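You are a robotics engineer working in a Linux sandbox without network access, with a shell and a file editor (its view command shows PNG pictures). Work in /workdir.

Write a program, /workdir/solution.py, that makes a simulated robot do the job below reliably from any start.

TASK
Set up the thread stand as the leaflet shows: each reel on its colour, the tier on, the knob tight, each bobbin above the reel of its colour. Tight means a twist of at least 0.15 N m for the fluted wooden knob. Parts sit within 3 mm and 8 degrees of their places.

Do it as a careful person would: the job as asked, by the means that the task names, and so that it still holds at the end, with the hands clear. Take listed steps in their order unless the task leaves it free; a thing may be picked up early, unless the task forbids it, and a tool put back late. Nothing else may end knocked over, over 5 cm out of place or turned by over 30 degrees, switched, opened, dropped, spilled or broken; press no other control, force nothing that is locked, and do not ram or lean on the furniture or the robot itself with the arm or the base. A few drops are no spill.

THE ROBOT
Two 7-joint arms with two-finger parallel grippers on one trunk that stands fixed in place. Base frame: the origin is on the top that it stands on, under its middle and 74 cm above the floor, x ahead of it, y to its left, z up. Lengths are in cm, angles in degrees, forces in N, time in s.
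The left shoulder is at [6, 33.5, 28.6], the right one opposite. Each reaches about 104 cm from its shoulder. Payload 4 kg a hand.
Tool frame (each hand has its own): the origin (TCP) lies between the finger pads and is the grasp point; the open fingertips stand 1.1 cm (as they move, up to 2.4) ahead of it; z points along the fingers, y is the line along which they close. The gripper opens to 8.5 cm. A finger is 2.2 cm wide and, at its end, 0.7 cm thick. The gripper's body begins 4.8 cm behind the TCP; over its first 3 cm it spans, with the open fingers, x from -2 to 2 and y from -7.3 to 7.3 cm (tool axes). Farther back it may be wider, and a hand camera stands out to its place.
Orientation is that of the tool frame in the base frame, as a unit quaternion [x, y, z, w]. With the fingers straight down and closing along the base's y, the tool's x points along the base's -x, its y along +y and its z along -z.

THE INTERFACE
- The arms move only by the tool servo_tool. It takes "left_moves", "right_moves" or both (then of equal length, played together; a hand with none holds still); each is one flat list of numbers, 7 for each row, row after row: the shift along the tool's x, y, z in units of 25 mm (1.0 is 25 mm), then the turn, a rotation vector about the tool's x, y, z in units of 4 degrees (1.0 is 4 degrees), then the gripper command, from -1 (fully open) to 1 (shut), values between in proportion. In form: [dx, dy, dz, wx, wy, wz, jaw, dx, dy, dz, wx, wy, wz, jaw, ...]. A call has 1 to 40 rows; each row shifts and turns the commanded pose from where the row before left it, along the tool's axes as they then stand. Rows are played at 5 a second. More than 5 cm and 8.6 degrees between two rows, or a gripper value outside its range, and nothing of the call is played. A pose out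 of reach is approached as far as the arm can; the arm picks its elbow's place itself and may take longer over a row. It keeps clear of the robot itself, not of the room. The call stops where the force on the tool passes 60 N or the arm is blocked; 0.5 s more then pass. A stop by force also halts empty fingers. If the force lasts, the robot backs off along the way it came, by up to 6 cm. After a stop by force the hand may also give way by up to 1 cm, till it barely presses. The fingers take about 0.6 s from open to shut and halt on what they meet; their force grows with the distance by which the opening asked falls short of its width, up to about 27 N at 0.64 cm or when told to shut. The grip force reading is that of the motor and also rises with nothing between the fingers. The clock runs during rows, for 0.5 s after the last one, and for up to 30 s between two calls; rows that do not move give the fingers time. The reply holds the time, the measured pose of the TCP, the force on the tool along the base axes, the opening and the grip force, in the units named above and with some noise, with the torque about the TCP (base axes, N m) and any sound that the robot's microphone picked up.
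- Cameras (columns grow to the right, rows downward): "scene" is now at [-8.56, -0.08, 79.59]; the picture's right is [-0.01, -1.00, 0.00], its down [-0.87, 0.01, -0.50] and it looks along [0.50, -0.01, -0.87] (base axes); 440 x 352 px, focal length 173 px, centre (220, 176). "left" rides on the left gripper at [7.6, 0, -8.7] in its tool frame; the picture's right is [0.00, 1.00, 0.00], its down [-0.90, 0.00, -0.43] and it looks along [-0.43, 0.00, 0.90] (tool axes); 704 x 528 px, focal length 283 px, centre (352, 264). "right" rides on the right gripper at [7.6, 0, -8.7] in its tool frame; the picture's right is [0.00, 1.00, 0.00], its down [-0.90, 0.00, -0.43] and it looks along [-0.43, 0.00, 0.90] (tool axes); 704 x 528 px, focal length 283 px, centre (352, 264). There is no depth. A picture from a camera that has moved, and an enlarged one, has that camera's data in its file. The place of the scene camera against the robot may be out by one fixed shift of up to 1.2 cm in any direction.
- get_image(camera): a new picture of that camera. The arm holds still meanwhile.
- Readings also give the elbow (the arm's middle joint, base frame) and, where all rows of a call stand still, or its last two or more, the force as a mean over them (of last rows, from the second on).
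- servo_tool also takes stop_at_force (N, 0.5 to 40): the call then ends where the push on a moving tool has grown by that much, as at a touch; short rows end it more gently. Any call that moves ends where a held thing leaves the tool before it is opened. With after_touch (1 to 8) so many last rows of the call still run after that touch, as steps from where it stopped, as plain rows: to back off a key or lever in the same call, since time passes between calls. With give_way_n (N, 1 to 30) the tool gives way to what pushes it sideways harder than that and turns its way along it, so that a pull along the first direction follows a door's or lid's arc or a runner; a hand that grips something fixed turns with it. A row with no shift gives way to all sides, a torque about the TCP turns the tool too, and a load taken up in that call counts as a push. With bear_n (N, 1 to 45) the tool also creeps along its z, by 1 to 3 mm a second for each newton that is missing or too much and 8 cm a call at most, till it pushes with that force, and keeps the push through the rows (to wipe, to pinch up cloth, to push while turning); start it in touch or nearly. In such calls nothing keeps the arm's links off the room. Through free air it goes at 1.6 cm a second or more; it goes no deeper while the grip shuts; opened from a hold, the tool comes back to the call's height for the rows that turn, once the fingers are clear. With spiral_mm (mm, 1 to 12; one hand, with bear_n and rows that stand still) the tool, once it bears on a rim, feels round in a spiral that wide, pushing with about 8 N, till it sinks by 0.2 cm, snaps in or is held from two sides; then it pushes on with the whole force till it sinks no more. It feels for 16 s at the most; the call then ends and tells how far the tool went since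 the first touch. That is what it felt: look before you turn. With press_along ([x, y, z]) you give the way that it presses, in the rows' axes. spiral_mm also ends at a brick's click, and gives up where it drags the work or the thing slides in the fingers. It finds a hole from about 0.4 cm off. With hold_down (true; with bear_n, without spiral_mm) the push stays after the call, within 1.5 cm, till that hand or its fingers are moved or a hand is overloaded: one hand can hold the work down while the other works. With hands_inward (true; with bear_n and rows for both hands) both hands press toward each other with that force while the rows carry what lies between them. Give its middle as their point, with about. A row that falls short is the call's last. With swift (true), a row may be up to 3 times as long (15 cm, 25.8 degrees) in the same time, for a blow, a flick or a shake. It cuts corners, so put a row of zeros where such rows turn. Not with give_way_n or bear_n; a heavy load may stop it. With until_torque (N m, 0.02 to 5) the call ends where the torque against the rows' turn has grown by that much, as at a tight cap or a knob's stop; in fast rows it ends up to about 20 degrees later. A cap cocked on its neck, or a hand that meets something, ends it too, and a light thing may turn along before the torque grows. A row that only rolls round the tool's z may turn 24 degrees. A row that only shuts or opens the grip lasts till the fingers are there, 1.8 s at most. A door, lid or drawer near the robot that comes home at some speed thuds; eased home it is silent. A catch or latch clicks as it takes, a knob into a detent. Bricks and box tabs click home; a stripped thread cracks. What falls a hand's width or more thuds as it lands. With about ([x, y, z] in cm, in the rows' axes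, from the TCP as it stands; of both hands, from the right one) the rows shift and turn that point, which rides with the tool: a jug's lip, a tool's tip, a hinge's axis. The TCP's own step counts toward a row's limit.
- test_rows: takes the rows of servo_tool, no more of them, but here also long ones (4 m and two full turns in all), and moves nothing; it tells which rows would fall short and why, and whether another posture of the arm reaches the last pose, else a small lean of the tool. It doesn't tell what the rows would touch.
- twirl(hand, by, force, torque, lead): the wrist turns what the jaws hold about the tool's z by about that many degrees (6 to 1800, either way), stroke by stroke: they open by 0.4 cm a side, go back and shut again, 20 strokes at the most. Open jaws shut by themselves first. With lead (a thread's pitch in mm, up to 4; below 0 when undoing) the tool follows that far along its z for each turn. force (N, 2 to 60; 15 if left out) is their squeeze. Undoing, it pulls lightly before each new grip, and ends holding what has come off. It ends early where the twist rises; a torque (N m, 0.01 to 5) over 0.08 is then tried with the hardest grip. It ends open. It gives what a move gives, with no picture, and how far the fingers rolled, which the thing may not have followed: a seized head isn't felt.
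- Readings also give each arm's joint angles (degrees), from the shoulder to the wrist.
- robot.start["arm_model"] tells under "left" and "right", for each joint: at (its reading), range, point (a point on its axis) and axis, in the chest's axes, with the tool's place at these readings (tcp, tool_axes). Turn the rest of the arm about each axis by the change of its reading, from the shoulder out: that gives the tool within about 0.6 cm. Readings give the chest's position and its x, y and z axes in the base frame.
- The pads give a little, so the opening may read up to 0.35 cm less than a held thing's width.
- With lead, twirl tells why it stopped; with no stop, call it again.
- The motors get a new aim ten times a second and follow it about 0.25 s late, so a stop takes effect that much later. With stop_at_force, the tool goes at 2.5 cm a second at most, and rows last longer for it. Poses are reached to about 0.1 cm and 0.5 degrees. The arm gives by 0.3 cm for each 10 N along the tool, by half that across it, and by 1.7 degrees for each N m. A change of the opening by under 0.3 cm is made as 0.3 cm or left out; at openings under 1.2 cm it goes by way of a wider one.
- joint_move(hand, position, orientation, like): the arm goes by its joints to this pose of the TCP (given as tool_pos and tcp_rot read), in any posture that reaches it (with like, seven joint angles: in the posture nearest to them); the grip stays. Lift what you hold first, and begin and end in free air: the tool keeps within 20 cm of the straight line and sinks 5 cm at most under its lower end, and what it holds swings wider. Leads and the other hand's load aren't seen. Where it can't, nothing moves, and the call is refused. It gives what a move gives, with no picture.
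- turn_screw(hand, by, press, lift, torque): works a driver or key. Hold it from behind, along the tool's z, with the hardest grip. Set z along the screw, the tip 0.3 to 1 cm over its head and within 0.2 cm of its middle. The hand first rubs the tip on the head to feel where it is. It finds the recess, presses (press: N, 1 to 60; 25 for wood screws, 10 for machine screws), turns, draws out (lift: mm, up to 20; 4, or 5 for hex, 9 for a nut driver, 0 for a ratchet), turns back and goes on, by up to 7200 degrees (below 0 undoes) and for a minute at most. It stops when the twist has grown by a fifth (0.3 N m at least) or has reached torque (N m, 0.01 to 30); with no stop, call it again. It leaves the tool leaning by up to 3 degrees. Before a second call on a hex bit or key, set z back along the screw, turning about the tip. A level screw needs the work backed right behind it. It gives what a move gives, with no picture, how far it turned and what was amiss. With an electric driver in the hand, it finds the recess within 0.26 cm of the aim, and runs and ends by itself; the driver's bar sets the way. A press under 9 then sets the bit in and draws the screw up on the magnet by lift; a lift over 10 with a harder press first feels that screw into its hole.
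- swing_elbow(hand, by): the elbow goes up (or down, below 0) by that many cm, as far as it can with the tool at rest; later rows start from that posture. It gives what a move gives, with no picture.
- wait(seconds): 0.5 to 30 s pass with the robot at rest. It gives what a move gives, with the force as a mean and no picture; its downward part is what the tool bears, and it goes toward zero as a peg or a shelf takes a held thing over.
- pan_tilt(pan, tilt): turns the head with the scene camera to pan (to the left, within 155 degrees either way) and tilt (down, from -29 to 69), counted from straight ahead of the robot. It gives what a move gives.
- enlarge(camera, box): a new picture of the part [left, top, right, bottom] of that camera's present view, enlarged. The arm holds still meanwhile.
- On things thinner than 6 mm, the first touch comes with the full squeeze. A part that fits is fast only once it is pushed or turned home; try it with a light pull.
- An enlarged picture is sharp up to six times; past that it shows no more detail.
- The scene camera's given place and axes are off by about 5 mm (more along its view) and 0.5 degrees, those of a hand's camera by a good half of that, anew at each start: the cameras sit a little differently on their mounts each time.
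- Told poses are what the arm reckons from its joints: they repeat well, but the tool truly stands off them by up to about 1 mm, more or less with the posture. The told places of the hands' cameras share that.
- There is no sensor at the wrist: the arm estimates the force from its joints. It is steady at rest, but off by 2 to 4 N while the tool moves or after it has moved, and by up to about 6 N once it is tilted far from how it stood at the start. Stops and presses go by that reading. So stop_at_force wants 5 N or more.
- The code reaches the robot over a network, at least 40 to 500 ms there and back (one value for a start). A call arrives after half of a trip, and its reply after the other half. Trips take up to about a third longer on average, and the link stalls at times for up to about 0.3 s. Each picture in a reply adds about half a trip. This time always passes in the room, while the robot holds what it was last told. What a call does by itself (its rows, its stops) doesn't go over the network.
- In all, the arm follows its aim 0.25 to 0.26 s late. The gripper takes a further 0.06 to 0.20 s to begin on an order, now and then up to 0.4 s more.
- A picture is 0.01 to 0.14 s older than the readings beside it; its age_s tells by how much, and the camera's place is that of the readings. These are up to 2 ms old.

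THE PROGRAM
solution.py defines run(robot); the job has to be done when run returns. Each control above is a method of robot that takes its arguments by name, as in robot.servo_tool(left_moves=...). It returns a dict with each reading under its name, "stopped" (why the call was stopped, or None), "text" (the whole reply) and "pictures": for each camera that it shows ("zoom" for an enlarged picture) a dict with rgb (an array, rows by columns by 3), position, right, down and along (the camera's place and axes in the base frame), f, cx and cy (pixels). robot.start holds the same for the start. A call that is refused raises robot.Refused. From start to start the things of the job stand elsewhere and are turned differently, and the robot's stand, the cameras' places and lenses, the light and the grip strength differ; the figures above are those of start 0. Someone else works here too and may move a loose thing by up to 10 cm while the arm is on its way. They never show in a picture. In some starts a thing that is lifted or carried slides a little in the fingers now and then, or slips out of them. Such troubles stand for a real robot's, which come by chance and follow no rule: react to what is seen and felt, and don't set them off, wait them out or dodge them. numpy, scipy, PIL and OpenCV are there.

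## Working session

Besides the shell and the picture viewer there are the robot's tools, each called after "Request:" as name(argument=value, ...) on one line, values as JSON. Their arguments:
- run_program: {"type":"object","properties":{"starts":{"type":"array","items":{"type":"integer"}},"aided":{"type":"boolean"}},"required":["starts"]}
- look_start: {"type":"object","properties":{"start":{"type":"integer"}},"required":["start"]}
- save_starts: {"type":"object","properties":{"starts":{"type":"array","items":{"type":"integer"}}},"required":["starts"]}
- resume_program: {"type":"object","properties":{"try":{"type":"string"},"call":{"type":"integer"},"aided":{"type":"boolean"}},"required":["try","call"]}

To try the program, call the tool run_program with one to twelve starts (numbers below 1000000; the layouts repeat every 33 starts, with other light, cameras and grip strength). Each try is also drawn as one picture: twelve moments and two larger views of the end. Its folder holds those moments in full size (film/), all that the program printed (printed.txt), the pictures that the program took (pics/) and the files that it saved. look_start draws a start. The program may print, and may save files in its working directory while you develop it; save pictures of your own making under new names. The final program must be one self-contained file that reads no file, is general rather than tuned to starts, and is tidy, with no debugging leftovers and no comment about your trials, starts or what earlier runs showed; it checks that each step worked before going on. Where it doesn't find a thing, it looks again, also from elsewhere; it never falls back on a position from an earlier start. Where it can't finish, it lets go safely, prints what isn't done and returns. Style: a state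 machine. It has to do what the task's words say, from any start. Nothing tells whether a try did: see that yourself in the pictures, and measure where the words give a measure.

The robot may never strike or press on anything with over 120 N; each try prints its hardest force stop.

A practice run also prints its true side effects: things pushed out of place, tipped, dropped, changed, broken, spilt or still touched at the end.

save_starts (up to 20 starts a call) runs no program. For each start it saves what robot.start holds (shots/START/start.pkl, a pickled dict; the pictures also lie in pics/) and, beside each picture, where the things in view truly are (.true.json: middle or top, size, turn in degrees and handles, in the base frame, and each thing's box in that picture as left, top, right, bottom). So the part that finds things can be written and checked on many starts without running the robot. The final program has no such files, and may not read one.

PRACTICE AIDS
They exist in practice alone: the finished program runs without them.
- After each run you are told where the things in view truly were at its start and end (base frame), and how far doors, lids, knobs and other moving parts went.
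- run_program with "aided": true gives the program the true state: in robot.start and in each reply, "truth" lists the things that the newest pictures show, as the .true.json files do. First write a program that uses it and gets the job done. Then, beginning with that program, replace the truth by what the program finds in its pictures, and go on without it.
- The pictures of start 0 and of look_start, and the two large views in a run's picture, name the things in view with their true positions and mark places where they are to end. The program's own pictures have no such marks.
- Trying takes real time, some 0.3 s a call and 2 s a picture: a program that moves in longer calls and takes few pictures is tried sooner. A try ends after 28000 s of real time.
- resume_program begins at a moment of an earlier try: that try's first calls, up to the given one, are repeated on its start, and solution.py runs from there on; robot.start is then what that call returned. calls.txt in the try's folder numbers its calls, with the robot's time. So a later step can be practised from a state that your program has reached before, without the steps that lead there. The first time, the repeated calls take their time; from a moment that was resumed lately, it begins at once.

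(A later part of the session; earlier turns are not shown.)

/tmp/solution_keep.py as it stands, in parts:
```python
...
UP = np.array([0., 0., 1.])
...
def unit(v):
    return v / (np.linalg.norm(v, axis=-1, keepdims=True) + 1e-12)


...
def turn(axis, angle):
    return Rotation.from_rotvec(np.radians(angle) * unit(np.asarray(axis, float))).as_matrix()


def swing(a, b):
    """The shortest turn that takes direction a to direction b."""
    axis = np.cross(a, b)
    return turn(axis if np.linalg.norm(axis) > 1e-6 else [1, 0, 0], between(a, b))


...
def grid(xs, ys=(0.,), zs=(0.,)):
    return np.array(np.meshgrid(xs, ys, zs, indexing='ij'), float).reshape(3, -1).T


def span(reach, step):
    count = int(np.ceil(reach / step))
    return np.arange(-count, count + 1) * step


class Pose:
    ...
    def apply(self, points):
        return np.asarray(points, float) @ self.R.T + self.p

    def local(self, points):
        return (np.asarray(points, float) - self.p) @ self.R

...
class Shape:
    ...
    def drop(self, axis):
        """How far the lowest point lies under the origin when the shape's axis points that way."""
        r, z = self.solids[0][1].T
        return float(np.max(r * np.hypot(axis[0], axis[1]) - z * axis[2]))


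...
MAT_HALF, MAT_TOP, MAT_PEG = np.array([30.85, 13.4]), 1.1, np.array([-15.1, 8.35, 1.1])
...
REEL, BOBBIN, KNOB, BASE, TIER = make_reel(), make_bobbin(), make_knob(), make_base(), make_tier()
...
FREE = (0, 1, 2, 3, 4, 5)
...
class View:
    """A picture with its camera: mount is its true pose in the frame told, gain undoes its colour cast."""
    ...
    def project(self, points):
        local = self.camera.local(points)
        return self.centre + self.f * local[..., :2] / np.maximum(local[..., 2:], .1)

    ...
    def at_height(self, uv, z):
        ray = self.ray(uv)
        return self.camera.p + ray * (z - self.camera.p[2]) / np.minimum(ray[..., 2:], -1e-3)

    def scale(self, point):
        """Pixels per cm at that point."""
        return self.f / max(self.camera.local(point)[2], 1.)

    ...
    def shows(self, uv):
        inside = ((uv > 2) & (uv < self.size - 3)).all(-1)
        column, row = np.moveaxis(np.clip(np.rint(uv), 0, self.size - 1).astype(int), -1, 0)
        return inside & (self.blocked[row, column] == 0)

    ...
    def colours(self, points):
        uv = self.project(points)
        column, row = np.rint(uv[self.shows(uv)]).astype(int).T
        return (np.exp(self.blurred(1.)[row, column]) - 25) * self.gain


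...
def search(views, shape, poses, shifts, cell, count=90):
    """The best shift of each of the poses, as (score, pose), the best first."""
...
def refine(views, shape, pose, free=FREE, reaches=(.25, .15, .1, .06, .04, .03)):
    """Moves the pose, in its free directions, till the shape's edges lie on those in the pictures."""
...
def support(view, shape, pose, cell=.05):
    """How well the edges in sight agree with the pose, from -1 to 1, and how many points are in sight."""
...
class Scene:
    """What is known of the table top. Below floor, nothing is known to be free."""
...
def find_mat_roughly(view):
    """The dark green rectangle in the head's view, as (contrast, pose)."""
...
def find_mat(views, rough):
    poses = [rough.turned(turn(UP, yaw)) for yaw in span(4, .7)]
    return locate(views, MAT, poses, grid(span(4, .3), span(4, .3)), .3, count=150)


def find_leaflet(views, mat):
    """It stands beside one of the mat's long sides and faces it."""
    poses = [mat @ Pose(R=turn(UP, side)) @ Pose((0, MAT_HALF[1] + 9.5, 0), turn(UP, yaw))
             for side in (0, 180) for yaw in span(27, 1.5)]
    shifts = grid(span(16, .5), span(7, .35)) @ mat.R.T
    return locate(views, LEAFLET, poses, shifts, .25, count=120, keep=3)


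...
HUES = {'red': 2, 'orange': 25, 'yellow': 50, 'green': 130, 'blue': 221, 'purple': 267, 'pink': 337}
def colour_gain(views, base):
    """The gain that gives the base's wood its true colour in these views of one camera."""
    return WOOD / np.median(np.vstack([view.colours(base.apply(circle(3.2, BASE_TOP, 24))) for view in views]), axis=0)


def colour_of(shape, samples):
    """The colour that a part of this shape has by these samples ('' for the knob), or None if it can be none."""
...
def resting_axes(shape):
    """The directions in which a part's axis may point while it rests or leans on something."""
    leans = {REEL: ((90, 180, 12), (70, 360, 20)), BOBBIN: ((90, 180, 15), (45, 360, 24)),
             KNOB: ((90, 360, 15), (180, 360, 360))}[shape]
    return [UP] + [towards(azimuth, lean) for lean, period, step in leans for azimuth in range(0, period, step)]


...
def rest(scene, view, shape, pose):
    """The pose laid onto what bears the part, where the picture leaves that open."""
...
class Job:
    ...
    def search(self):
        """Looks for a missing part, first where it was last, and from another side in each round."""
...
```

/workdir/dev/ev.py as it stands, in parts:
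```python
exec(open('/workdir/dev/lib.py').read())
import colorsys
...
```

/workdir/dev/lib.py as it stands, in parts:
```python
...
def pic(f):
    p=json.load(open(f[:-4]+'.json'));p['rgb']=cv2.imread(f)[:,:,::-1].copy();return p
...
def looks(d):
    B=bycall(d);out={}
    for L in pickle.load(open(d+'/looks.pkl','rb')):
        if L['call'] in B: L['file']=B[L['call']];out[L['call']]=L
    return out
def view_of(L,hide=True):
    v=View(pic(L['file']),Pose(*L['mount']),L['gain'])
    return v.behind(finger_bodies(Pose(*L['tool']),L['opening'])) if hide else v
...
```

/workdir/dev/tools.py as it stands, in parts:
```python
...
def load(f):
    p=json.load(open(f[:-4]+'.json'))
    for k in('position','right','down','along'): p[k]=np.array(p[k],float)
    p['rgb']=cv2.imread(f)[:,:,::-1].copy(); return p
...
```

```bash
cd /workdir && cat src/65_crew.py && cat src/45_scene.py
```

```text
# ------------------------------------------------- moving about and looking

CLEAR_SIGHT = towards(180, 8)


class Crew:
    """Both arms in the scene. One works at a time while the other is parked."""

    def __init__(self, robot, scene):
        self.robot, self.scene = robot, scene
        self.arms = [Arm(robot, 'left'), Arm(robot, 'right')]
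        self.working = self.arms[0]

    def route(self, arm, goal, opening=None):
        return Space(arm, self.scene).route(arm.told, goal, max(arm.opening, opening or 0), arm.load_points(),
                                            4.5 if arm.load is None else 3.)

    def park(self, arm):
        if not arm.parked:
            route = self.route(arm, PARKING[arm.side])
            if route is None or arm.follow(route) or arm.wound_up():
                arm.unfold()
            arm.parked = True

    def travel(self, arm, goal, opening=None):
        """Takes the hand through free air to the goal, and its fingers to that opening on the way."""
        for other in self.arms:
            if other is not arm:
                self.park(other)
        self.working = arm
        if arm.wound_up():
            arm.unfold()
        route = self.route(arm, goal, opening)
        if route is not None and opening is not None:
            arm.jaw = jaw_for(opening)
        if route is None or arm.follow(route):
            if arm.load is not None:
                arm.play([arm.told] * 2)
                arm.check_hold()
            arm.missed_goals.append(goal)
            raise Trouble(f'the {arm.side} arm ' + ('has no clear way' if route is None else 'did not arrive'))

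    def viewpoint(self, arms, target, distance, heading, lean):
        """An arm and its tool's pose for a clear sight of the target, or None; heading counts from its azimuth."""
        options, spaces = [], {arm: Space(arm, self.scene) for arm in arms}
        for arm, offset, slant, stretch in itertools.product(
                arms, span(90, 22.5), (0, 12, -12, 25, -25, 38, 50), (1, .85, 1.15, 1.3, 1.5)):
            R = frame(arm.azimuth(target) + offset, slant + 8)
            tool = Pose(target - R @ (stretch * distance * CLEAR_SIGHT + arm.camera.p), R)
            cost = abs(slant - lean) / 12 + max(4 * (stretch - 1), 12 * (1 - stretch)) + .6 * arm.parked
            cost += tool.gap(arm.told)[1] / 90 if heading is None else abs(offset - heading) / 22
            if spaces[arm].strain(tool) < 1:
                options.append((cost + spaces[arm].effort(tool), arm, tool))
        for _, arm, tool in sorted(options, key=first):
            if spaces[arm].clearance(tool, arm.opening, arm.load_points()) > 1.5 and self.route(arm, tool):
                return arm, tool
        return None

    def aim(self, arms, target, distance, heading=None, lean=0.):
        """Brings a camera to where it has the target in clear sight. Returns its arm."""
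        viewpoint = self.viewpoint(arms, target, distance, heading, lean)
        if viewpoint is None:
            raise Trouble('no camera gets a view of the place')
        self.travel(*viewpoint)
        return self.working

    def calibrate(self, arm, mat, slant):
        """Learns from the base how the arm's camera sits and tints. Returns the base, close and wide views."""
        self.aim([arm], mat.p, 42, -70, slant)
        wide, close = [arm.unhidden(arm.look())], []
        _, base = find_disc(wide, BASE, mat.shifted(MAT_TOP * UP), over_mat(mat, 0))
        for heading, lean, aside in (-70, 0, 9), (0, 25, 0), (70, -12, -9):
            target = base.p + 2 * UP + aside * towards(arm.azimuth(base.p) + heading + 90)
            self.aim([arm], target, 40, heading, lean + slant)
            close.append(arm.unhidden(arm.look(around(base.p, 10, 4))))
            if heading >= 0:
                wide.append(arm.unhidden(arm.look()))
        shifts = grid(span(4, .3), span(4, .3))
        arm.mount, base = calibrate(close, [find_disc([view], BASE, base, shifts)[1] for view in close])
        if min(support(view, BASE, base)[0] for view in close) < .6:
            raise Trouble(f'the {arm.side} camera does not show the base clearly')
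        arm.gain = colour_gain(close, base)
        for view in wide + close:
            view.camera, view.gain = view.told @ arm.mount, arm.gain
        return base, close, wide

    def survey(self, slant):
        """Finds the mat, the stand, the leaflet and the tier, in views that lean by that much more."""
        scene, wide, close = self.scene, [], []
        for arm in self.arms:
            arm.unfold()
        _, mat = find_mat_roughly(View(self.robot.get_image(camera='scene')['pictures']['scene']))
        bases = {}
        for arm in self.arms:
            bases[arm], close, views = self.calibrate(arm, mat, slant)
            wide += views
        _, mat = find_mat(wide, mat)
        score, leaflet = find_leaflet(wide, mat)
        if score < .4 or not self.take_stand(close, bases[arm]):
            raise Trouble('the leaflet or the colours on the base are not clear')
        scene.leaflet, scene.floor = leaflet, 0.
        scene.mat = mat if mat.local(leaflet.p)[1] > 0 else mat.turned(turn(UP, 180))
        score, tier = find_disc(wide, TIER, mat.shifted(MAT_TOP * UP), over_mat(mat, 3))
        scene.tier.pose = tier if score > .4 else None

    def take_stand(self, views, base):
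        """Takes this pose of the base into the scene, turned as its colours tell. Tells whether they do."""
        scene = self.scene
        names = read_patches(views, scene.stand_shape() if scene.tier.fitted else BASE, base)
        if not scene.patches and set(names) == set(COLOURS):
            red = names.index('red')
            scene.patches = names[red:] + names[:red]
        votes = [sum(a == b for a, b in zip(names[k:] + names[:k], scene.patches)) for k in range(8)]
        best, second = sorted(votes, reverse=True)[:2]
        if best < second + 2:
            return False
        scene.base = base.turned(turn(UP, 45 * votes.index(best)))
        return True

    def find_stand(self, arms):
        """Finds the stand anew from afar."""
        scene = self.scene
        for heading, lean in (None, 25), (60, 25), (-60, 25), (0, 0):
            arm = self.aim(arms, scene.base.p + 2 * UP, 40, heading, lean)
            view = arm.unhidden(arm.look(around(scene.base.p, 20, 8)))
            near = Pose((*scene.base.p[:2], MAT_TOP), scene.base.R)
            score, base = find_disc([view], scene.stand_shape(), near, grid(span(14, .3), span(14, .3)))
            if score > .45 and self.take_stand([view], base):
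                scene.base = refine([view], scene.stand_shape(), scene.base, RESTING)
                return view
        raise Trouble('the stand is not to be seen')

    def measure_stand(self, views):
        """Measures the stand in views from close by. Tells whether it is about where it was."""
        scene = self.scene
        poses = [scene.base.turned(turn(UP, yaw)) for yaw in span(6, 1.5)]
        score, base = max((locate(views, scene.stand_shape(), poses, grid(span(reach, .12), span(reach, .12)), .14,
                                  LEVEL, 160) for reach in (.2, 1.5)), key=first)
        if score < .5 or abs(base.p[2] - MAT_TOP) > .6:
            return False
        scene.base = base
        return True

    def shows_seated(self, view, part):
        """Whether the view shows the reel or bobbin on its seat, and in its colour."""
        entry = judge(view, part.shape, refine([view], part.shape, self.scene.pose_of(part), RESTING))
        return entry is not None and entry.colour == part.colour and self.scene.on_seat(part, entry.pose)

    def knob_rise(self, view):
        """How far the knob stands over its seat, or None if the view doesn't show it upright on the stud."""
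        seat = self.scene.pose_of(self.scene.knob)
        _, pose = search([view], KNOB, [seat], grid([0], [0], np.arange(-.5, 1.6, .05)), .06)[0]
        pose = refine([view], KNOB, pose, FREE)
        x, y, rise = seat.local(pose.p)
        return rise if support(view, KNOB, pose)[0] > .5 and np.hypot(x, y) < .4 and pose.lean < 8 else None

    def see_stand(self, arm):
        """Measures the stand from above. Returns the view."""
        view = arm.unhidden(arm.look(around(self.scene.base.p + 8 * UP, 7.5, 5)))
        if not self.measure_stand([view]):
            self.find_stand([arm])
            raise Trouble('the stand was not where it had been')
        return view

    def tiles(self):
        """Places from which the mat and its surroundings are seen piece by piece."""
        spots = self.scene.mat.apply(grid((-33, -11, 11, 33), (-10, 10)))
        return sorted(spots, key=lambda spot: spot[1])

    def outskirts(self):
        """Places farther out on the table, to which a part may roll."""
        return self.scene.mat.apply(np.vstack([grid((-57, 57), (-10, 12, 34)), grid((-33, 33), (-32, 34))]))

    def scan(self, spots, heading=None, lean=0.):
        """Looks from afar at each place that a camera can get at. Yields the place, the view and its small parts."""
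        for spot in spots:
            viewpoint = self.viewpoint(self.arms, spot, 40, heading, lean)
            if viewpoint is not None:
                self.travel(*viewpoint)
                view = self.working.unhidden(self.working.look(around(spot, 15.5, 2)))
                yield spot, view, spot_parts(self.scene, view, spot, 20)

    def inspect(self, arm, part):
        """Measures a loose part and its neighbours from close by. Tells whether it is there."""
        scene, place = self.scene, part.pose.p
        view = arm.unhidden(arm.look(around(place - UP, 8 if part is scene.tier else 5.5, 2)))
        if part is scene.tier:
            own = spot_tier(view, place, 4)
        else:
            level = place[2] - part.shape.drop(part.pose.axis)
            own = [sight(scene, view, part.shape, part.pose),
                   identify(scene, view, view.project(place), (part.shape,), [level])]
        own = [entry for entry in own if entry is not None and entry.colour == part.colour]
        return part in note(scene, own + spot_parts(scene, view, place, 8))

    def see_load(self, arm):
        """Measures how the held part sits between the fingers."""
        part, tool = arm.load, arm.tool
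        arm.check_hold()
        expected = tool @ arm.held
        view = arm.look(hull(part.shape, expected, 1.))
        view = arm.unhidden(view, load=False) if part.shape is TIER else view.gripping(tool, arm.opening)
        score, pose = find_held(view, part.shape, expected, tool)
        if score < .4:
            raise Trouble(f'it is not clear how the {part.name} sits in the hand')
        arm.held = tool.inverse() @ pose
        return score


def around(point, radius, height):
    return point + np.vstack([circle(radius, z, 12) for z in (0, height)])


def over_mat(mat, margin):
    return grid(span(MAT_HALF[0] - 4 + margin, .35), span(MAT_HALF[1] - 1 + margin, .35)) @ mat.R.T
# ----------------------------------------------------------------- the scene

COLOURS = ('green', 'yellow', 'orange', 'red', 'black', 'pink', 'purple', 'blue')


@dataclass(eq=False)
class Part:
    """A part of the kit. While its pose is None it is in a hand or has to be looked for."""
    shape: Shape
    colour: str = ''
    pose: Pose = None
    fitted: bool = False
    last_place: np.ndarray = None
    regrips: int = 0
    failed_grips: list = field(default_factory=list)
    decoys: list = field(default_factory=list)

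    @property
    def name(self):
        return f'{self.colour} {self.shape.name}'.strip()

    def lose(self, place):
        self.pose, self.fitted, self.last_place = None, False, place


class Obstacles:
    """Distances to the table, the mat, the leaflet and a set of cylinders, less a margin for each."""

    def __init__(self, floor, mat, leaflet, cylinders):
        self.floor, self.mat, self.leaflet = floor, mat, leaflet
        ends = np.array([(a, b) for a, b, _ in cylinders])
        self.centres, self.axes = ends.mean(1), unit(ends[:, 1] - ends[:, 0])
        self.halves = np.linalg.norm(ends[:, 1] - ends[:, 0], axis=1) / 2
        self.radii = np.array([radius for _, _, radius in cylinders])

    def to_ground(self, points):
        distance = points[:, 2] - self.floor
        if self.mat is not None:
            local = self.mat.local(points)
            over = np.column_stack([abs(local[:, :2]) - MAT_HALF - .2, local[:, 2] - MAT_TOP])
            distance = np.minimum(distance, np.linalg.norm(np.maximum(over, 0), axis=1) + np.minimum(over.max(1), 0))
        return distance - .1

    def to_things(self, points):
        along = points @ self.axes.T - (self.centres * self.axes).sum(1)
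        squared = (points ** 2).sum(1)[:, None] - 2 * points @ self.centres.T + (self.centres ** 2).sum(1)
        out, up = np.sqrt(np.maximum(squared - along ** 2, 0)) - self.radii, abs(along) - self.halves
        distance = np.hypot(np.maximum(out, 0), np.maximum(up, 0)) + np.minimum(np.maximum(out, up), 0)
        return np.minimum(distance.min(1) - .12, self.to_leaflet(points))

    def to_leaflet(self, points):
        if self.leaflet is None:
            return points[:, 2] - self.floor
        x, y, z = (self.leaflet.local(points) - on_sheet(0, 0)).T
        faces = np.array([abs(x) - SHEET_HALF, z * SHEET_SLOPE[1] - y * SHEET_SLOPE[2], -y,
                          z - SHEET_LENGTH * SHEET_SLOPE[2], y - 22])
        beside = np.hypot(np.maximum(faces[0], 0), np.maximum(faces[1:].max(0), 0)) + np.minimum(faces.max(0), 0)
        return beside - .3 - .03 * np.clip(z, 0, 26)

    def clearance(self, spheres, floor=0.):
        points = spheres[:, :3]
        distance = np.minimum(np.minimum(self.to_ground(points), points[:, 2] - floor), self.to_things(points))
        return float((distance - spheres[:, 3]).min())


class Scene:
    """What is known of the table top. Below floor, nothing is known to be free."""

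    def __init__(self):
        self.floor = 28.
        self.mat = self.leaflet = self.base = None
        self.patches = []
        self.tier, self.knob = Part(TIER), Part(KNOB)
        self.reels = [Part(REEL, colour) for colour in COLOURS]
        self.bobbins = [Part(BOBBIN, colour) for colour in COLOURS]
        self.parts = self.reels + [self.tier, self.knob] + self.bobbins

    def loose(self):
        return [part for part in self.parts if part.pose is not None and not part.fitted]

    def levels(self, point, margin=0.):
        """The heights of what a thing may rest on within that margin of the point, the likeliest first."""
        discs = [(self.pose_of(self.tier), TIER.radius, TIER_DISC), (self.base, BASE.radius, BASE_TOP)]
        surfaces = [(np.linalg.norm((point - pose.p)[:2]) - radius, pose.p[2] + top)
                    for pose, radius, top in discs if pose is not None]
        surfaces += [((abs(self.mat.local(point)[:2]) - MAT_HALF).max(), MAT_TOP), (-np.inf, 0.)]
        return [height for outside, height in sorted(surfaces, key=lambda surface: surface[0] > 0) if outside <= margin]

    def depth_in_mat(self, points):
        return float((np.append(MAT_HALF, MAT_TOP) - abs(self.mat.local(points))).min(1).max())

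    def seat(self, part):
        """Where the part belongs, in the base's frame."""
        if part.shape is TIER:
            return Pose((0, 0, SHOULDER))
        if part.shape is KNOB:
            return Pose((0, 0, SHOULDER + HUB_TOP - KNOB.bottom))
        index = self.patches.index(part.colour)
        if part.shape is REEL:
            return Pose(PEGS[index] + (BASE_TOP - REEL.bottom) * UP)
        return Pose(PINS[index] + (SHOULDER + TIER_DISC - BOBBIN.bottom) * UP)

    def on_seat(self, part, pose):
        return (self.base @ self.seat(part)).gap(pose)[0] < .25 and abs(wrap(pose.lean, 180)) < 8

    def pose_of(self, part):
        return self.base @ self.seat(part) if part.fitted else part.pose

    def stand_shape(self):
        """The stand as it is by now, in the base's frame, with its outline and the edges of its upper level."""
        shape = Shape('stand', BASE.radius, 0., STUD_TOP, .4)
        shape.include(BASE, np.zeros(3), edges=not self.tier.fitted)
        for height in (0., BASE_RIM) if self.tier.fitted else ():
            shape.ring(BASE.radius, height, smooth=True)
        for part in self.parts:
            if part.fitted:
                at = self.seat(part).p
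                shape.include(part.shape, at, edges=part is self.tier)
                if part.shape is (BOBBIN if self.tier.fitted else REEL):
                    shape.ring(part.shape.radius, at[2] + part.shape.top, at)
        return shape

    def cylinders(self, without=()):
        def stack(pose, *layers, at=np.zeros(3)):
            return [(pose.apply(at + low * UP), pose.apply(at + high * UP), radius) for radius, low, high in layers]

        found = stack(Pose(), (8, 0, 70))
        for shoulder in SHOULDERS.values():
            found += stack(Pose(shoulder * [1, 1, 0]), (7, 0, 20))
        if self.mat is not None:
            found += stack(self.mat, (.45, 0, 1.1), at=MAT_PEG)
        if self.base is not None:
            found += stack(self.base, (BASE.radius, 0, BASE_TOP), (1.6, BASE_TOP, SHOULDER),
                           (.85, SHOULDER, SPIGOT_TOP), (.3, SPIGOT_TOP, STUD_TOP))
            for peg in PEGS:
                found += stack(self.base, (.3, BASE_TOP, PEG_TOP), at=peg)
        for part in self.parts:
            pose, shape = self.pose_of(part), part.shape
            if pose is None or part in without:
                continue
            if shape is TIER:
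                found += stack(pose, (TIER.radius, 0, TIER_DISC), (HUB_RADIUS, TIER_DISC, HUB_TOP))
                for pin in PINS:
                    found += stack(pose, (.25, TIER_DISC, PIN_TOP), at=pin)
            else:
                found += stack(pose, (shape.radius, shape.bottom, shape.top))
        return found
```

```bash
cd /workdir && cat src/30_vision.py && sed -n 80,140p dev/lib.py && cat dev/resume.py && cat dev/log.py && cat dev/build.py
```

```text
# -------------------------------------------------------------------- vision

FREE = (0, 1, 2, 3, 4, 5)
LEVEL = (0, 1, 2, 5)
RESTING = (0, 1, 5)


class View:
    """A picture with its camera: mount is its true pose in the frame told, gain undoes its colour cast."""

    def __init__(self, picture, mount=Pose(), gain=1.):
        axes = np.array([picture['right'], picture['down'], picture['along']], float).T
        self.told = Pose(picture['position'], Rotation.from_matrix(axes).as_matrix())
        self.camera, self.gain = self.told @ mount, gain
        self.rgb = np.asarray(picture['rgb'], np.float32)
        self.f = float(picture['f'])
        self.centre = np.array([picture['cx'], picture['cy']], float) - .5
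        self.size = np.array(self.rgb.shape[1::-1])
        self.blocked = np.zeros(self.rgb.shape[:2], np.uint8)
        self.tone = np.log(self.rgb + 25)
        self.cache, self.pads = {}, None

    def project(self, points):
        local = self.camera.local(points)
        return self.centre + self.f * local[..., :2] / np.maximum(local[..., 2:], .1)

    def ray(self, uv):
        xy = (np.asarray(uv, float) - self.centre) / self.f
        return np.concatenate([xy, np.ones_like(xy[..., :1])], -1) @ self.camera.R.T

    def at_height(self, uv, z):
        ray = self.ray(uv)
        return self.camera.p + ray * (z - self.camera.p[2]) / np.minimum(ray[..., 2:], -1e-3)

    def scale(self, point):
        """Pixels per cm at that point."""
        return self.f / max(self.camera.local(point)[2], 1.)

    def behind(self, bodies):
        """The same view without the parts that these convex bodies, given by their corners, cover."""
        view = copy.copy(self)
        view.blocked, view.cache = self.blocked.copy(), {}
        for corners in bodies:
            corners = corners[self.camera.local(corners)[:, 2] > 1]
            if len(corners) > 2:
                hull = cv2.convexHull(np.clip(self.project(corners), -2e4, 2e4).astype(np.int32))
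                cv2.fillConvexPoly(view.blocked, hull, 1)
        return view

    def gripping(self, tool, opening):
        """The same view, for a thing whose rim has sunk into the pads."""
        view = copy.copy(self)
        view.pads = tool, opening
        return view

    def shows(self, uv):
        inside = ((uv > 2) & (uv < self.size - 3)).all(-1)
        column, row = np.moveaxis(np.clip(np.rint(uv), 0, self.size - 1).astype(int), -1, 0)
        return inside & (self.blocked[row, column] == 0)

    def blurred(self, sigma):
        key = 'blur', round(2 * np.log2(sigma))
        if key not in self.cache:
            self.cache[key] = cv2.GaussianBlur(self.tone, (0, 0), 2 ** (key[1] / 2))
        return self.cache[key]

    def grain(self, cell):
        """Edge directions in cells of about that many pixels, as complex numbers of twice their angle."""
        key = 'grain', max(0, round(2 * np.log2(cell)))
        if key not in self.cache:
            size = np.rint(self.size / 2 ** (key[1] / 2)).astype(int)
            small = cv2.resize(self.tone, tuple(size), interpolation=cv2.INTER_AREA)
            small = cv2.GaussianBlur(small, (0, 0), .6)
            gx, gy = (cv2.Sobel(small, -1, *order, scale=1 / 8) for order in ((1, 0), (0, 1)))
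            xx, yy, xy = (gx * gx).sum(2), (gy * gy).sum(2), (gx * gy).sum(2)
            floor = .03 ** 2 + 2 * np.percentile(xx + yy, 25)
            directions = (xx - yy + 2j * xy) / (xx + yy + floor)
            directions[cv2.resize(self.blocked, tuple(size), interpolation=cv2.INTER_NEAREST) > 0] = 0
            directions[[0, -1]] = directions[:, [0, -1]] = 0
            self.cache[key] = directions.astype(np.complex64), size / self.size
        return self.cache[key]

    def edges_near(self, uv, normals, reach):
        """For each point the offset along its normal to the likeliest edge, and that edge's strength."""
        step = max(.5, reach / 5)
        offsets = np.arange(-8, 9) * step
        tangents = normals[:, ::-1] * [-1, 1]
        image, profile = self.blurred(max(.7, .8 * step)), 0
        for side in (-2, 0, 2):
            at = (uv + side * max(step, 1) * tangents)[:, None] + offsets[:, None] * normals[:, None]
            at = at.astype(np.float32)
            profile = profile + cv2.remap(image, at[..., 0], at[..., 1], cv2.INTER_LINEAR,
                                          borderMode=cv2.BORDER_REPLICATE) / 3
        slope = np.linalg.norm(profile[:, 2:] - profile[:, :-2], axis=2) * max(1., .8 / step)
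        before, middle, after = slope[:, :-2], slope[:, 1:-1], slope[:, 2:]
        strength = middle ** 2 / (middle ** 2 + .07 ** 2) * ((middle >= before) & (middle > after))
        best = (strength * np.sqrt(middle) * np.exp(-(offsets[2:-2] / reach) ** 2)).argmax(1)
        a, b, c, strength = (x[np.arange(len(uv)), best] for x in (before, middle, after, strength))
        return offsets[2:-2][best] + step * np.clip((a - c) / (2 * (a - 2 * b + c) - 1e-9), -.5, .5), strength

    def colours(self, points):
        uv = self.project(points)
        column, row = np.rint(uv[self.shows(uv)]).astype(int).T
        return (np.exp(self.blurred(1.)[row, column]) - 25) * self.gain


def trace(view, shape, pose):
    """The shape's visible edge points, their pixels and the edges' normals in the picture."""
    points, tangents = shape.edges(pose.local(view.camera.p))
    points = pose.apply(points)
    if view.pads is not None:
        tool, opening = view.pads
        _, y, z = tool.local(points).T
        shown = (abs(y) < opening / 2 - .1) | (z > tip_length(opening))
        points, tangents = points[shown], tangents[shown]
    uv = view.project(points)
    along = unit(view.project(points + .01 * tangents @ pose.R.T) - uv)
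    return points, uv, along[:, ::-1] * [1, -1]


def match(view, shape, pose, shifts, cell, count=90):
    """For each shift of the pose, how well the picture's edges follow the shape's, from -1 to 1."""
    points, _, normals = trace(view, shape, pose)
    if not len(points):
        return np.zeros(len(shifts))
    picked = np.unique(np.linspace(0, len(points) - 1, count).astype(int))
    directions, shrink = view.grain(cell * view.scale(pose.p))
    wanted = ((normals[picked, 0] - 1j * normals[picked, 1]) ** 2).astype(np.complex64)
    local = view.camera.local(points[picked]).astype(np.float32)
    moved = (shifts @ view.camera.R).astype(np.float32)
    depth = np.maximum(local[:, 2] + moved[:, 2:], .1)
    column, row = (np.clip((local[:, k] + moved[:, k:k + 1]) / depth * np.float32(view.f * shrink[k])
                           + np.float32((view.centre[k] + .5) * shrink[k]),
                           0, directions.shape[1 - k] - 1).astype(np.int32) for k in (0, 1))
    return (directions[row, column] @ wanted).real / len(picked)


def search(views, shape, poses, shifts, cell, count=90):
    """The best shift of each of the poses, as (score, pose), the best first."""
    found = []
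    for pose in poses:
        scores = sum(match(view, shape, pose, shifts, cell, count) for view in views) / len(views)
        found.append((float(scores.max()), pose.shifted(shifts[scores.argmax()])))
    return sorted(found, key=lambda entry: -entry[0])


def sightings(view, shape, pose, reach):
    """Edge points of the shape, with the normals and offsets of the planes in which they are seen."""
    points, uv, normals = trace(view, shape, pose)
    shown = view.shows(uv)
    points, uv, normals = points[shown], uv[shown], normals[shown]
    if not len(points):
        return points, points, np.zeros(0), np.zeros(0)
    reach = max(reach * view.scale(pose.p), 1.5)
    offsets, strength = view.edges_near(uv, normals, reach)
    planes = np.column_stack([normals, -((uv - view.centre) * normals).sum(1) / view.f]) @ view.camera.R.T
    return points, planes, offsets * view.camera.local(points)[:, 2] / view.f, strength


def robust_step(slopes, offsets, strength, reach, stiffness, expected=0.):
    """The step that best explains the offsets, with little heed to stray ones, drawn to the expected step."""
    step = np.zeros(slopes.shape[1])
    for _ in range(4):
        weighted = slopes.T * strength / (1 + ((offsets - slopes @ step) / max(reach / 3, .012)) ** 2)
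        step = np.linalg.solve(weighted @ slopes + np.diag(stiffness), weighted @ offsets + stiffness * expected)
    return step


def stepped(pose, step):
    return Pose(pose.p + step[:3], Rotation.from_rotvec(step[3:]).as_matrix() @ pose.R)


def refine(views, shape, pose, free=FREE, reaches=(.25, .15, .1, .06, .04, .03)):
    """Moves the pose, in its free directions, till the shape's edges lie on those in the pictures."""
    basis = np.eye(6)[:, list(free)]
    for reach in reaches:
        points, planes, offsets, strength = map(np.concatenate, zip(
            *(sightings(view, shape, pose, reach) for view in views)))
        if strength.sum() < 6:
            break
        slopes = np.hstack([planes, np.cross(points - pose.p, planes)]) @ basis
        stiffness = 8 * reach ** 2 * np.array([1, 1, 1, 2, 2, 2]) @ basis
        pose = stepped(pose, basis @ robust_step(slopes, offsets, strength, reach, stiffness))
    return pose


def calibrate(views, apparent):
    """How a hand's camera sits on its mount, from views of the base and the pose that it seems to have in each."""
    mount, base, basis = Pose(), apparent[0], np.eye(6)[:, RESTING]
    for reach in 3, .3, .2, .12, .08, .05, .04, .03, .03:
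        rows = []
        for view, seen in zip(views, apparent):
            camera = view.camera = view.told @ mount
            points, planes, offsets, strength = sightings(view, BASE, seen, min(reach, .3))
            rows.append((np.hstack([np.hstack([planes, np.cross(points - base.p, planes)]) @ basis,
                                    -planes @ view.told.R, -np.cross(points - camera.p, planes) @ view.told.R]),
                         offsets + ((points - base.apply(seen.local(points))) * planes).sum(1), strength))
        expected = -np.concatenate([np.zeros(3), mount.p, Rotation.from_matrix(mount.R).as_rotvec()])
        step = robust_step(*map(np.concatenate, zip(*rows)), reach, np.repeat([.1, .5, 1500], 3), expected)
        base, mount = stepped(base, basis @ step[:3]), stepped(mount, step[3:])
        apparent = [base] * len(views)
    for view in views:
        view.camera = view.told @ mount
    return mount, base


def support(view, shape, pose, cell=.05):
    """How well the edges in sight agree with the pose, from -1 to 1, and how many points are in sight."""
    _, uv, normals = trace(view, shape, pose)
    shown = view.shows(uv)
    if shown.sum() < np.clip(.3 * len(uv), 8, 40):
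        return 0., 0
    directions, shrink = view.grain(cell * view.scale(pose.p))
    column, row = ((uv[shown] + .5) * shrink).astype(int).T
    wanted = (normals[shown, 0] - 1j * normals[shown, 1]) ** 2
    return float((directions[row, column] * wanted).real.mean()), int(shown.sum())
    note(sc,[e for v in V[:8] for e in spot_parts(sc,v,v.at_height(v.size/2,1.),20)])
    return sc,crew,V
def restored(d,call):
    S=[s for s in pickle.load(open(d+'/saves.pkl','rb')) if s['call']<=call][-1];P=lambda t: None if t is None else Pose(*t)
    sc=Scene();crew=Crew(fake(),sc)
    sc.mat, sc.leaflet, sc.base, sc.patches, sc.floor = P(S['mat']), P(S['leaflet']), P(S['base']), S['patches'], 0.
    for p, (pose, fitted) in zip(sc.parts, S['parts']): p.pose, p.fitted = P(pose), fitted
    for a, e in zip(crew.arms, S['arms']): a.mount, a.gain, a.jaw, a.parked, a.told = P(e['mount']), e['gain'], e['jaw'], e['parked'], P(e['told'])
    return sc,crew
def named(sc,n): return next(p for p in sc.parts if p.name==n)
def why(sc,crew,p,n=8):
    pl=Planner(sc,crew.arms,p);rows=[]
    for arm in crew.arms:
        sp=pl.emptied[arm]
        for _,R in pl.attitudes(arm):
            H=[h[1] for h in pl.holds(R)];st=sp.strain(H[0])
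            if st>1.25: continue
            w=pl.handling.width+.6;tool=max(H,key=lambda t:sp.clearance(t,w))
            hs=hand_spheres(round(w,1));hs=np.column_stack([tool.apply(hs[:,:3]),hs[:,3]]);wr,el,_=posture(arm.side,tool)
            hv=Grip(arm,tool,w).hover
            rows.append((max(st-1,0)*10-min(sp.clearance(tool,w),0),arm.side[0],frame_angles(R).round()[:2],'strain %.2f hand %.2f arm %.2f hover %.2f %.2f stances %d'%(st,sp.obstacles.clearance(hs),sp.obstacles.to_leaflet(arm_points(arm.side,wr,el)).min()-5.5,sp.clearance(hv,w),sp.strain(hv),len(stances(p.shape,tool.inverse()@p.pose)))))
    print(p.name,p.pose.p,p.pose.axis)
    for r in sorted(rows,key=lambda r:r[0])[:n]: print('  ',*r[1:])
def bycall(d):
    fs=sorted(glob.glob(d+'/pics/*.png'),key=lambda f:int(os.path.basename(f).split('_')[0]))
    pc=[int(c[0]) for c in map(str.split,open(d+'/calls.txt')) if c[-1] in('enlarge','get_image')]
    return dict(zip(pc[::-1],fs[::-1]))
def looks(d):
    B=bycall(d);out={}
    for L in pickle.load(open(d+'/looks.pkl','rb')):
        if L['call'] in B: L['file']=B[L['call']];out[L['call']]=L
    return out
def view_of(L,hide=True):
    v=View(pic(L['file']),Pose(*L['mount']),L['gain'])
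    return v.behind(finger_bodies(Pose(*L['tool']),L['opening'])) if hide else v
def states(d):
    return [(int(l.split()[0][1:]),l.split()[1],' '.join(l.split()[2:])) for l in open(d+'/log.txt') if l.startswith('#')]
def sweep_views(d):
    S=states(d);i=[s[1] for s in S].index('SWEEP');L=looks(d)
    return [view_of(L[c]) for c in sorted(L) if S[i][0]<c<=S[i+1][0]]
"""resume.py <run dir> <call>: builds solution.py so that it goes on from the last saved NEXT at or before that call"""
import sys,pickle,subprocess
S=[s for s in pickle.load(open(sys.argv[1]+'/saves.pkl','rb')) if s['call']<=int(sys.argv[2])][-1]
open('/tmp/res.py','w').write('RESUME = _pk.loads(%r)\n'%pickle.dumps(S))
subprocess.run(['python','/workdir/dev/build.py','/workdir/dev/log.py','/tmp/res.py']+sys.argv[3:]);print('call',S['call'])
# ---- development overlay
import re, pickle as _pk, time as _time, os as _os
np.set_printoptions(precision=2, suppress=True, linewidth=200)
_LOG = []
def _say(*a):
    _LOG.append(' '.join(str(x) for x in a)); open('log.txt', 'a').write(_LOG[-1] + '\n')
def _pp(p):
    return 'None' if p is None else '%s lean %.0f az %.0f' % (p.p, p.lean, bearing(p.axis))
def _wrap(cls, name, after):
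    old = getattr(cls, name)
    def new(self, *a, **k):
        r = old(self, *a, **k); after(self, r, *a, **k); return r
    setattr(cls, name, new)
def _wrapf(name, after):
    old = globals()[name]
    def new(*a, **k):
        r = old(*a, **k); after(r, *a, **k); return r
    globals()[name] = new
_CALLS = [0]
class _Proxy:
    def __init__(self, r): self.__dict__['r'] = r
    def __getattr__(self, n):
        v = getattr(self.r, n)
        if n in ('start', 'Refused'): return v
        def f(**k):
            out = v(**k); _CALLS[0] += 1
            if n not in ('get_image', 'enlarge'):
                t = ' / '.join(l for l in out['text'].split('\n') if l and not re.match(r'(time_s|left_|right_|chest|head pan|(left|right) joints allow)', l))
                if t.strip() or out['stopped']: _say('   #%d %s: %s' % (_CALLS[0], n, (str(out['stopped'] or '') + ' ' + t)[:300]), '| F', max((out['left_force'], out['right_force']), key=np.linalg.norm))
            return out
        return f
def _state(name):
    old = getattr(Job, name)
    def new(self):
        if name == 'next': _save(self)
        t = _time.process_time(); c = _CALLS[0]
        if name != 'next': _say('#%d %s %s' % (c, name.upper(), self.part.name if self.part else ''))
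        try:
            return old(self)
        except Exception as e:
            _say('   !! %s: %s' % (type(e).__name__, e)); raise
        finally:
            if _time.process_time() - t > 6: _say('   cpu %.1f' % (_time.process_time() - t))
    setattr(Job, name, new)
for _s in State:
    if _s is not State.DONE: _state(_s.name.lower())
def _ser(p): return None if p is None else (p.p, p.R)
def _save(job):
    sc = job.scene
    d = dict(call=_CALLS[0], mat=_ser(sc.mat), leaflet=_ser(sc.leaflet), base=_ser(sc.base), patches=sc.patches, tight=job.tight,
             parts=[(_ser(p.pose), p.fitted) for p in sc.parts],
             arms=[dict(mount=_ser(a.mount), gain=a.gain, jaw=a.jaw, parked=a.parked, told=_ser(a.told), camera=_ser(a.camera),
                        lens=(a.lens.f, a.lens.centre)) for a in job.crew.arms])
    _SAVES.append(d); _pk.dump(_SAVES, open('saves.pkl', 'wb'))
_SAVES = []
_wrap(Job, 'sweep', lambda j, r: _say('   found', '; '.join('%s %s' % (p.name, _pp(p.pose)) for p in j.scene.parts if p.pose is None or 3 < p.pose.lean)))
_wrap(Planner, 'grip', lambda p, r, *a, **k: _say('   grip %.2f' % r[0], r[1] and '%s %s %s open %.2f part %s' % (
    r[1].arm.side, frame_angles(r[1].tool.R).round(), r[1].tool.local(p.part.pose.p), r[1].opening, _pp(p.part.pose))))
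_wrap(Planner, 'staging', lambda p, r, *a, **k: _say('   staging %.2f' % r[0], r[1] and (r[1].p, frame_angles(r[1].R).round())))
_wrap(Crew, 'see_load', lambda c, r, arm: _say('   held %.2f' % r, arm.held.p, arm.held.axis, 'w', arm.opening))
_wrap(Job, 'insert', lambda j, r: _say('   insert', r, 'off', j.arm.tool.p - j.goal.p, frame_angles(j.goal.R).round(1)))
_wrapf('locate', lambda r, views, shape, *a, **k: shape.name in ('stand', 'tier', 'leaflet') and _say('   %s %.2f' % (shape.name, r[0]), r[1].p, '%.1f' % r[1].yaw))
_wrap(Crew, 'knob_rise', lambda c, r, v: _say('   rise', r))
_wrap(Arm, 'roll', lambda a, r, *x, **k: _say('   roll', r, '%.1f' % a.tool.yaw, a.reading('torque')))
def _posture(a, r, *x):
    q = a.joints
    if a.swivel() > 20 or q[1] < 9 or abs(q[0] + a.azimuth(a.tool.p)) > 60 or max(abs(q[2::2])) > 140:
        _say('   posture', a.side, q.round(), 'swivel %.0f' % a.swivel(), a.tool.p.round(), frame_angles(a.tool.R).round())
_wrap(Arm, 'follow', _posture)
_wrap(Arm, 'unfold', lambda a, r: _say('   unfold', a.side, a.reading('joint angles').round()))
_LOOKS = []
def _look(a, view, *x):
    _LOOKS.append(dict(call=_CALLS[0], side=a.side, tool=_ser(a.tool), opening=a.opening, mount=_ser(a.mount), gain=a.gain, load=a.load and a.load.name, held=_ser(a.held)))
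    _pk.dump(_LOOKS, open('looks.pkl', 'wb'))
_wrap(Arm, 'look', _look)
_ojudge = judge
_wrap(Job, 'grasp', lambda j, r: _say('   width', j.arm.opening))
_overify = Job.verify
def _verify(self):
    global judge
    def j(view, shape, pose):
        r = _ojudge(view, shape, pose); _say('   seated %.2f' % support(view, shape, pose)[0], r and r.colour, pose.p - self.scene.pose_of(self.part).p); return r
    judge = j
    try: return _overify(self)
    finally: judge = _ojudge
Job.verify = _verify
RESUME = None
def run(robot):
    job = Job.__new__(Job)
    robot = _Proxy(robot)
    if RESUME is None:
        job.__init__(robot); job.work()
    else:
        d = RESUME; P = lambda t: None if t is None else Pose(*t)
        _CALLS[0] = d['call']
        start = dict(robot.servo_tool(left_moves=[0] * 6 + [d['arms'][0]['jaw']], right_moves=[0] * 6 + [d['arms'][1]['jaw']]))
        start['pictures'] = {s: robot.get_image(camera=s)['pictures'][s] for s in ('left', 'right')}
        robot.__dict__['start'] = start
        job.__init__(robot); sc = job.scene
        sc.mat, sc.leaflet, sc.base, sc.patches, sc.floor, job.tight = P(d['mat']), P(d['leaflet']), P(d['base']), d['patches'], 0., d['tight']
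        for p, (pose, fitted) in zip(sc.parts, d['parts']): p.pose, p.fitted = P(pose), fitted
        for a, e in zip(job.crew.arms, d['arms']): a.mount, a.gain, a.jaw, a.parked, a.told = P(e['mount']), e['gain'], e['jaw'], e['parked'], P(e['told'])
        job.arm = job.crew.working = min(job.crew.arms, key=lambda a: a.parked)
        job.survey = lambda: State.NEXT
        job.work()
    print('fitted', sum(p.fitted for p in job.scene.parts), 'tight', job.tight, 'calls', _CALLS[0], 'setbacks', sum(job.setbacks.values()))
import glob,sys
extra=sys.argv[1:]
s='\n\n'.join(open(f).read() for f in sorted(glob.glob('/workdir/src/*.py'))+extra)
open('/workdir/solution.py','w').write(s)
compile(s,'solution.py','exec');print(len(s.splitlines()),'lines')
```

```bash
cd /workdir && cat > /tmp/t1.py <<'E'
exec(open('/workdir/dev/lib.py').read())
d='runs/027_start84/pics/'
sc=Scene()
base=Pose((63.9,-18.1,MAT_TOP),turn(UP,0))
wide=[View(pic(d+f)) for f in ('064_right.png','071_right.png','078_right.png')]
_,mat=find_mat_roughly(View(pic(d+'007_scene.png')))
s,mat=find_mat(wide,mat);print(s,mat.p,mat.yaw)
sc.mat=mat;sc.base=base;sc.floor=0
s,sc.leaflet=find_leaflet(wide,mat)
gain=colour_gain(wide,base);print(gain)
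for f in ('302','354','454','479'):
    v=View(pic(d+f+'_zoom.png'),gain=gain)
    place=np.array([38.9,-31.9,2.2])
    print(f,v.camera.p,v.scale(place))
    level=MAT_TOP
    uv=v.project(place)
    poses=[Pose(v.at_height(uv,level+REEL.drop(a)),swing(UP,a)) for a in resting_axes(REEL)]
    reach=REEL.top+.6
    m=search([v],REEL,poses,grid(span(reach,.12),span(reach,.12)),.11,60)
    for s,p in m[:3]:
        r=refine([v],REEL,p,FREE,(.2,.12,.08,.05,.04));l=rest(sc,v,REEL,r)
        skin=REEL.skin[(unit(l.local(v.camera.p)-REEL.skin)*REEL.normals).sum(1)>.45]
        S=v.colours(l.apply(skin))
        chroma = S[:, 0] - S[:, 1:].mean(1) + .866j * (S[:, 1] - S[:, 2]);vivid = abs(chroma) >= np.percentile(abs(chroma), 55)
        print('  %.2f'%s,p.p,round(p.lean),'| free %.2f'%support(v,REEL,r)[0],r.p,round(r.lean,1),'| laid %.2f'%support(v,REEL,l)[0],l.p,round(l.lean,1),colour_of(REEL,S),np.angle(chroma[vivid].mean(),deg=True).round(1))
E
python /tmp/t1.py
```

```text
0.5434676996614634 [ 64.338 -22.4     0.   ] 0.11122146011334139
[1.382 1.364 1.3  ]
302 [ 34.78 -49.92   8.18] 58.550791892369595
  0.78 [ 38.975 -32.023   2.44 ] 90 | free 0.89 [ 38.722 -32.537   2.6  ] 90.0 | laid 0.86 [ 38.821 -32.112   2.44 ] 90.0 red -10.0
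  0.67 [ 38.615 -32.143   2.44 ] 90 | free 0.86 [ 38.679 -32.49    2.574] 90.4 | laid 0.84 [ 38.772 -32.124   2.44 ] 90.0 red -10.0
  0.61 [ 38.752 -32.247   3.112] 70 | free 0.58 [ 38.693 -32.744   3.211] 73.9 | laid 0.47 [ 38.885 -32.006   2.996] 73.9 red -9.8
354 [ 34.9  -49.62   8.15] 58.19879196717591
  0.77 [ 38.979 -32.135   2.44 ] 90 | free 0.89 [ 38.728 -32.552   2.6  ] 90.0 | laid 0.87 [ 38.824 -32.125   2.44 ] 90.0 red -10.2
  0.68 [ 38.619 -32.015   2.44 ] 90 | free 0.80 [ 38.663 -32.506   2.581] 90.2 | laid 0.85 [ 38.777 -32.123   2.44 ] 90.0 red -10.2
  0.62 [ 38.767 -32.335   3.112] 70 | free 0.58 [ 38.712 -32.737   3.207] 73.4 | laid 0.50 [ 38.849 -32.057   3.012] 73.4 red -10.0
454 [ 34.93 -49.49   8.13] 58.180331220596294
  0.78 [ 38.979 -32.012   2.44 ] 90 | free 0.88 [ 38.742 -32.565   2.603] 89.9 | laid 0.88 [ 38.834 -32.13    2.44 ] 90.0 red -9.4
  0.65 [ 38.619 -32.132   2.44 ] 90 | free 0.88 [ 38.708 -32.524   2.585] 90.1 | laid 0.85 [ 38.798 -32.122   2.44 ] 90.0 red -9.3
  0.64 [ 38.77  -32.324   3.112] 70 | free 0.58 [ 38.72  -32.757   3.211] 73.6 | laid 0.50 [ 38.87  -32.039   3.007] 73.6 red -9.6
479 [ 34.94 -49.47   8.02] 58.14460349428973
  0.77 [ 38.977 -31.905   2.44 ] 90 | free 0.88 [ 38.75  -32.561   2.61 ] 90.0 | laid 0.86 [ 38.845 -32.107   2.44 ] 90.0 red -9.6
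  0.67 [ 38.737 -32.025   2.44 ] 90 | free 0.90 [ 38.745 -32.556   2.611] 90.0 | laid 0.85 [ 38.844 -32.06    2.44 ] 90.0 red -9.7
  0.62 [ 38.76  -32.252   3.112] 70 | free 0.60 [ 38.732 -32.697   3.172] 74.5 | laid 0.53 [ 38.869 -32.029   2.979] 74.5 red -9.6
```

```bash
cd /workdir && nproc && ls -d runs/*/looks.pkl | wc -l && cat > /tmp/t2.py <<'E'
exec(open('/workdir/dev/lib.py').read())
cv2.setNumThreads(1)
from multiprocessing import Pool
def stats(S):
    chroma = S[:, 0] - S[:, 1:].mean(1) + .866j * (S[:, 1] - S[:, 2]);vivid = abs(chroma) >= np.percentile(abs(chroma), 55)
    st=abs(chroma[vivid].mean())
    return np.angle(chroma[vivid].mean(),deg=True),st/S[vivid].max(1).mean(),st,S[vivid].max(1).mean()
def job(d):
    out=[]
    try: L=looks(d);saves=pickle.load(open(d+'/saves.pkl','rb'))
    except Exception as e: return out
    P=lambda t: None if t is None else Pose(*t)
    for c,l in L.items():
        S=[s for s in saves if s['call']<=c]
        if not S: S=saves[:1]
        if not S or np.isscalar(l['gain']): continue
        S=S[-1];sc=Scene()
        sc.mat, sc.leaflet, sc.base, sc.patches, sc.floor = P(S['mat']), P(S['leaflet']), P(S['base']), S['patches'], 0.
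        for p, (pose, fitted) in zip(sc.parts, S['parts']): p.pose, p.fitted = P(pose), fitted
        v=None
        for p in sc.parts:
            if p.colour not in HUES or p.fitted or p.pose is None or l['load']==p.name: continue
            if v is None: v=view_of(l)
            if not v.shows(v.project(p.pose.p)): continue
            pose=refine([v],p.shape,p.pose,FREE,(.2,.12,.08,.05,.04))
            s,n=support(v,p.shape,pose)
            if s<.6: continue
            skin=p.shape.skin[(unit(pose.local(v.camera.p)-p.shape.skin)*p.shape.normals).sum(1)>.45]
            X=v.colours(pose.apply(skin))
            if len(X)<8: continue
            out.append((d,c,p.colour,p.shape.name,v.scale(pose.p),s,*stats(X),X))
    return out
if __name__=='__main__':
    ds=[f[:-10] for f in sorted(glob.glob('runs/*/looks.pkl'))]
    with Pool(4) as p: R=sum(p.map(job,ds),[])
    pickle.dump(R,open('/tmp/col.pkl','wb'));print(len(R))
E
timeout 560 python /tmp/t2.py
```

```text
2
60
6217
```

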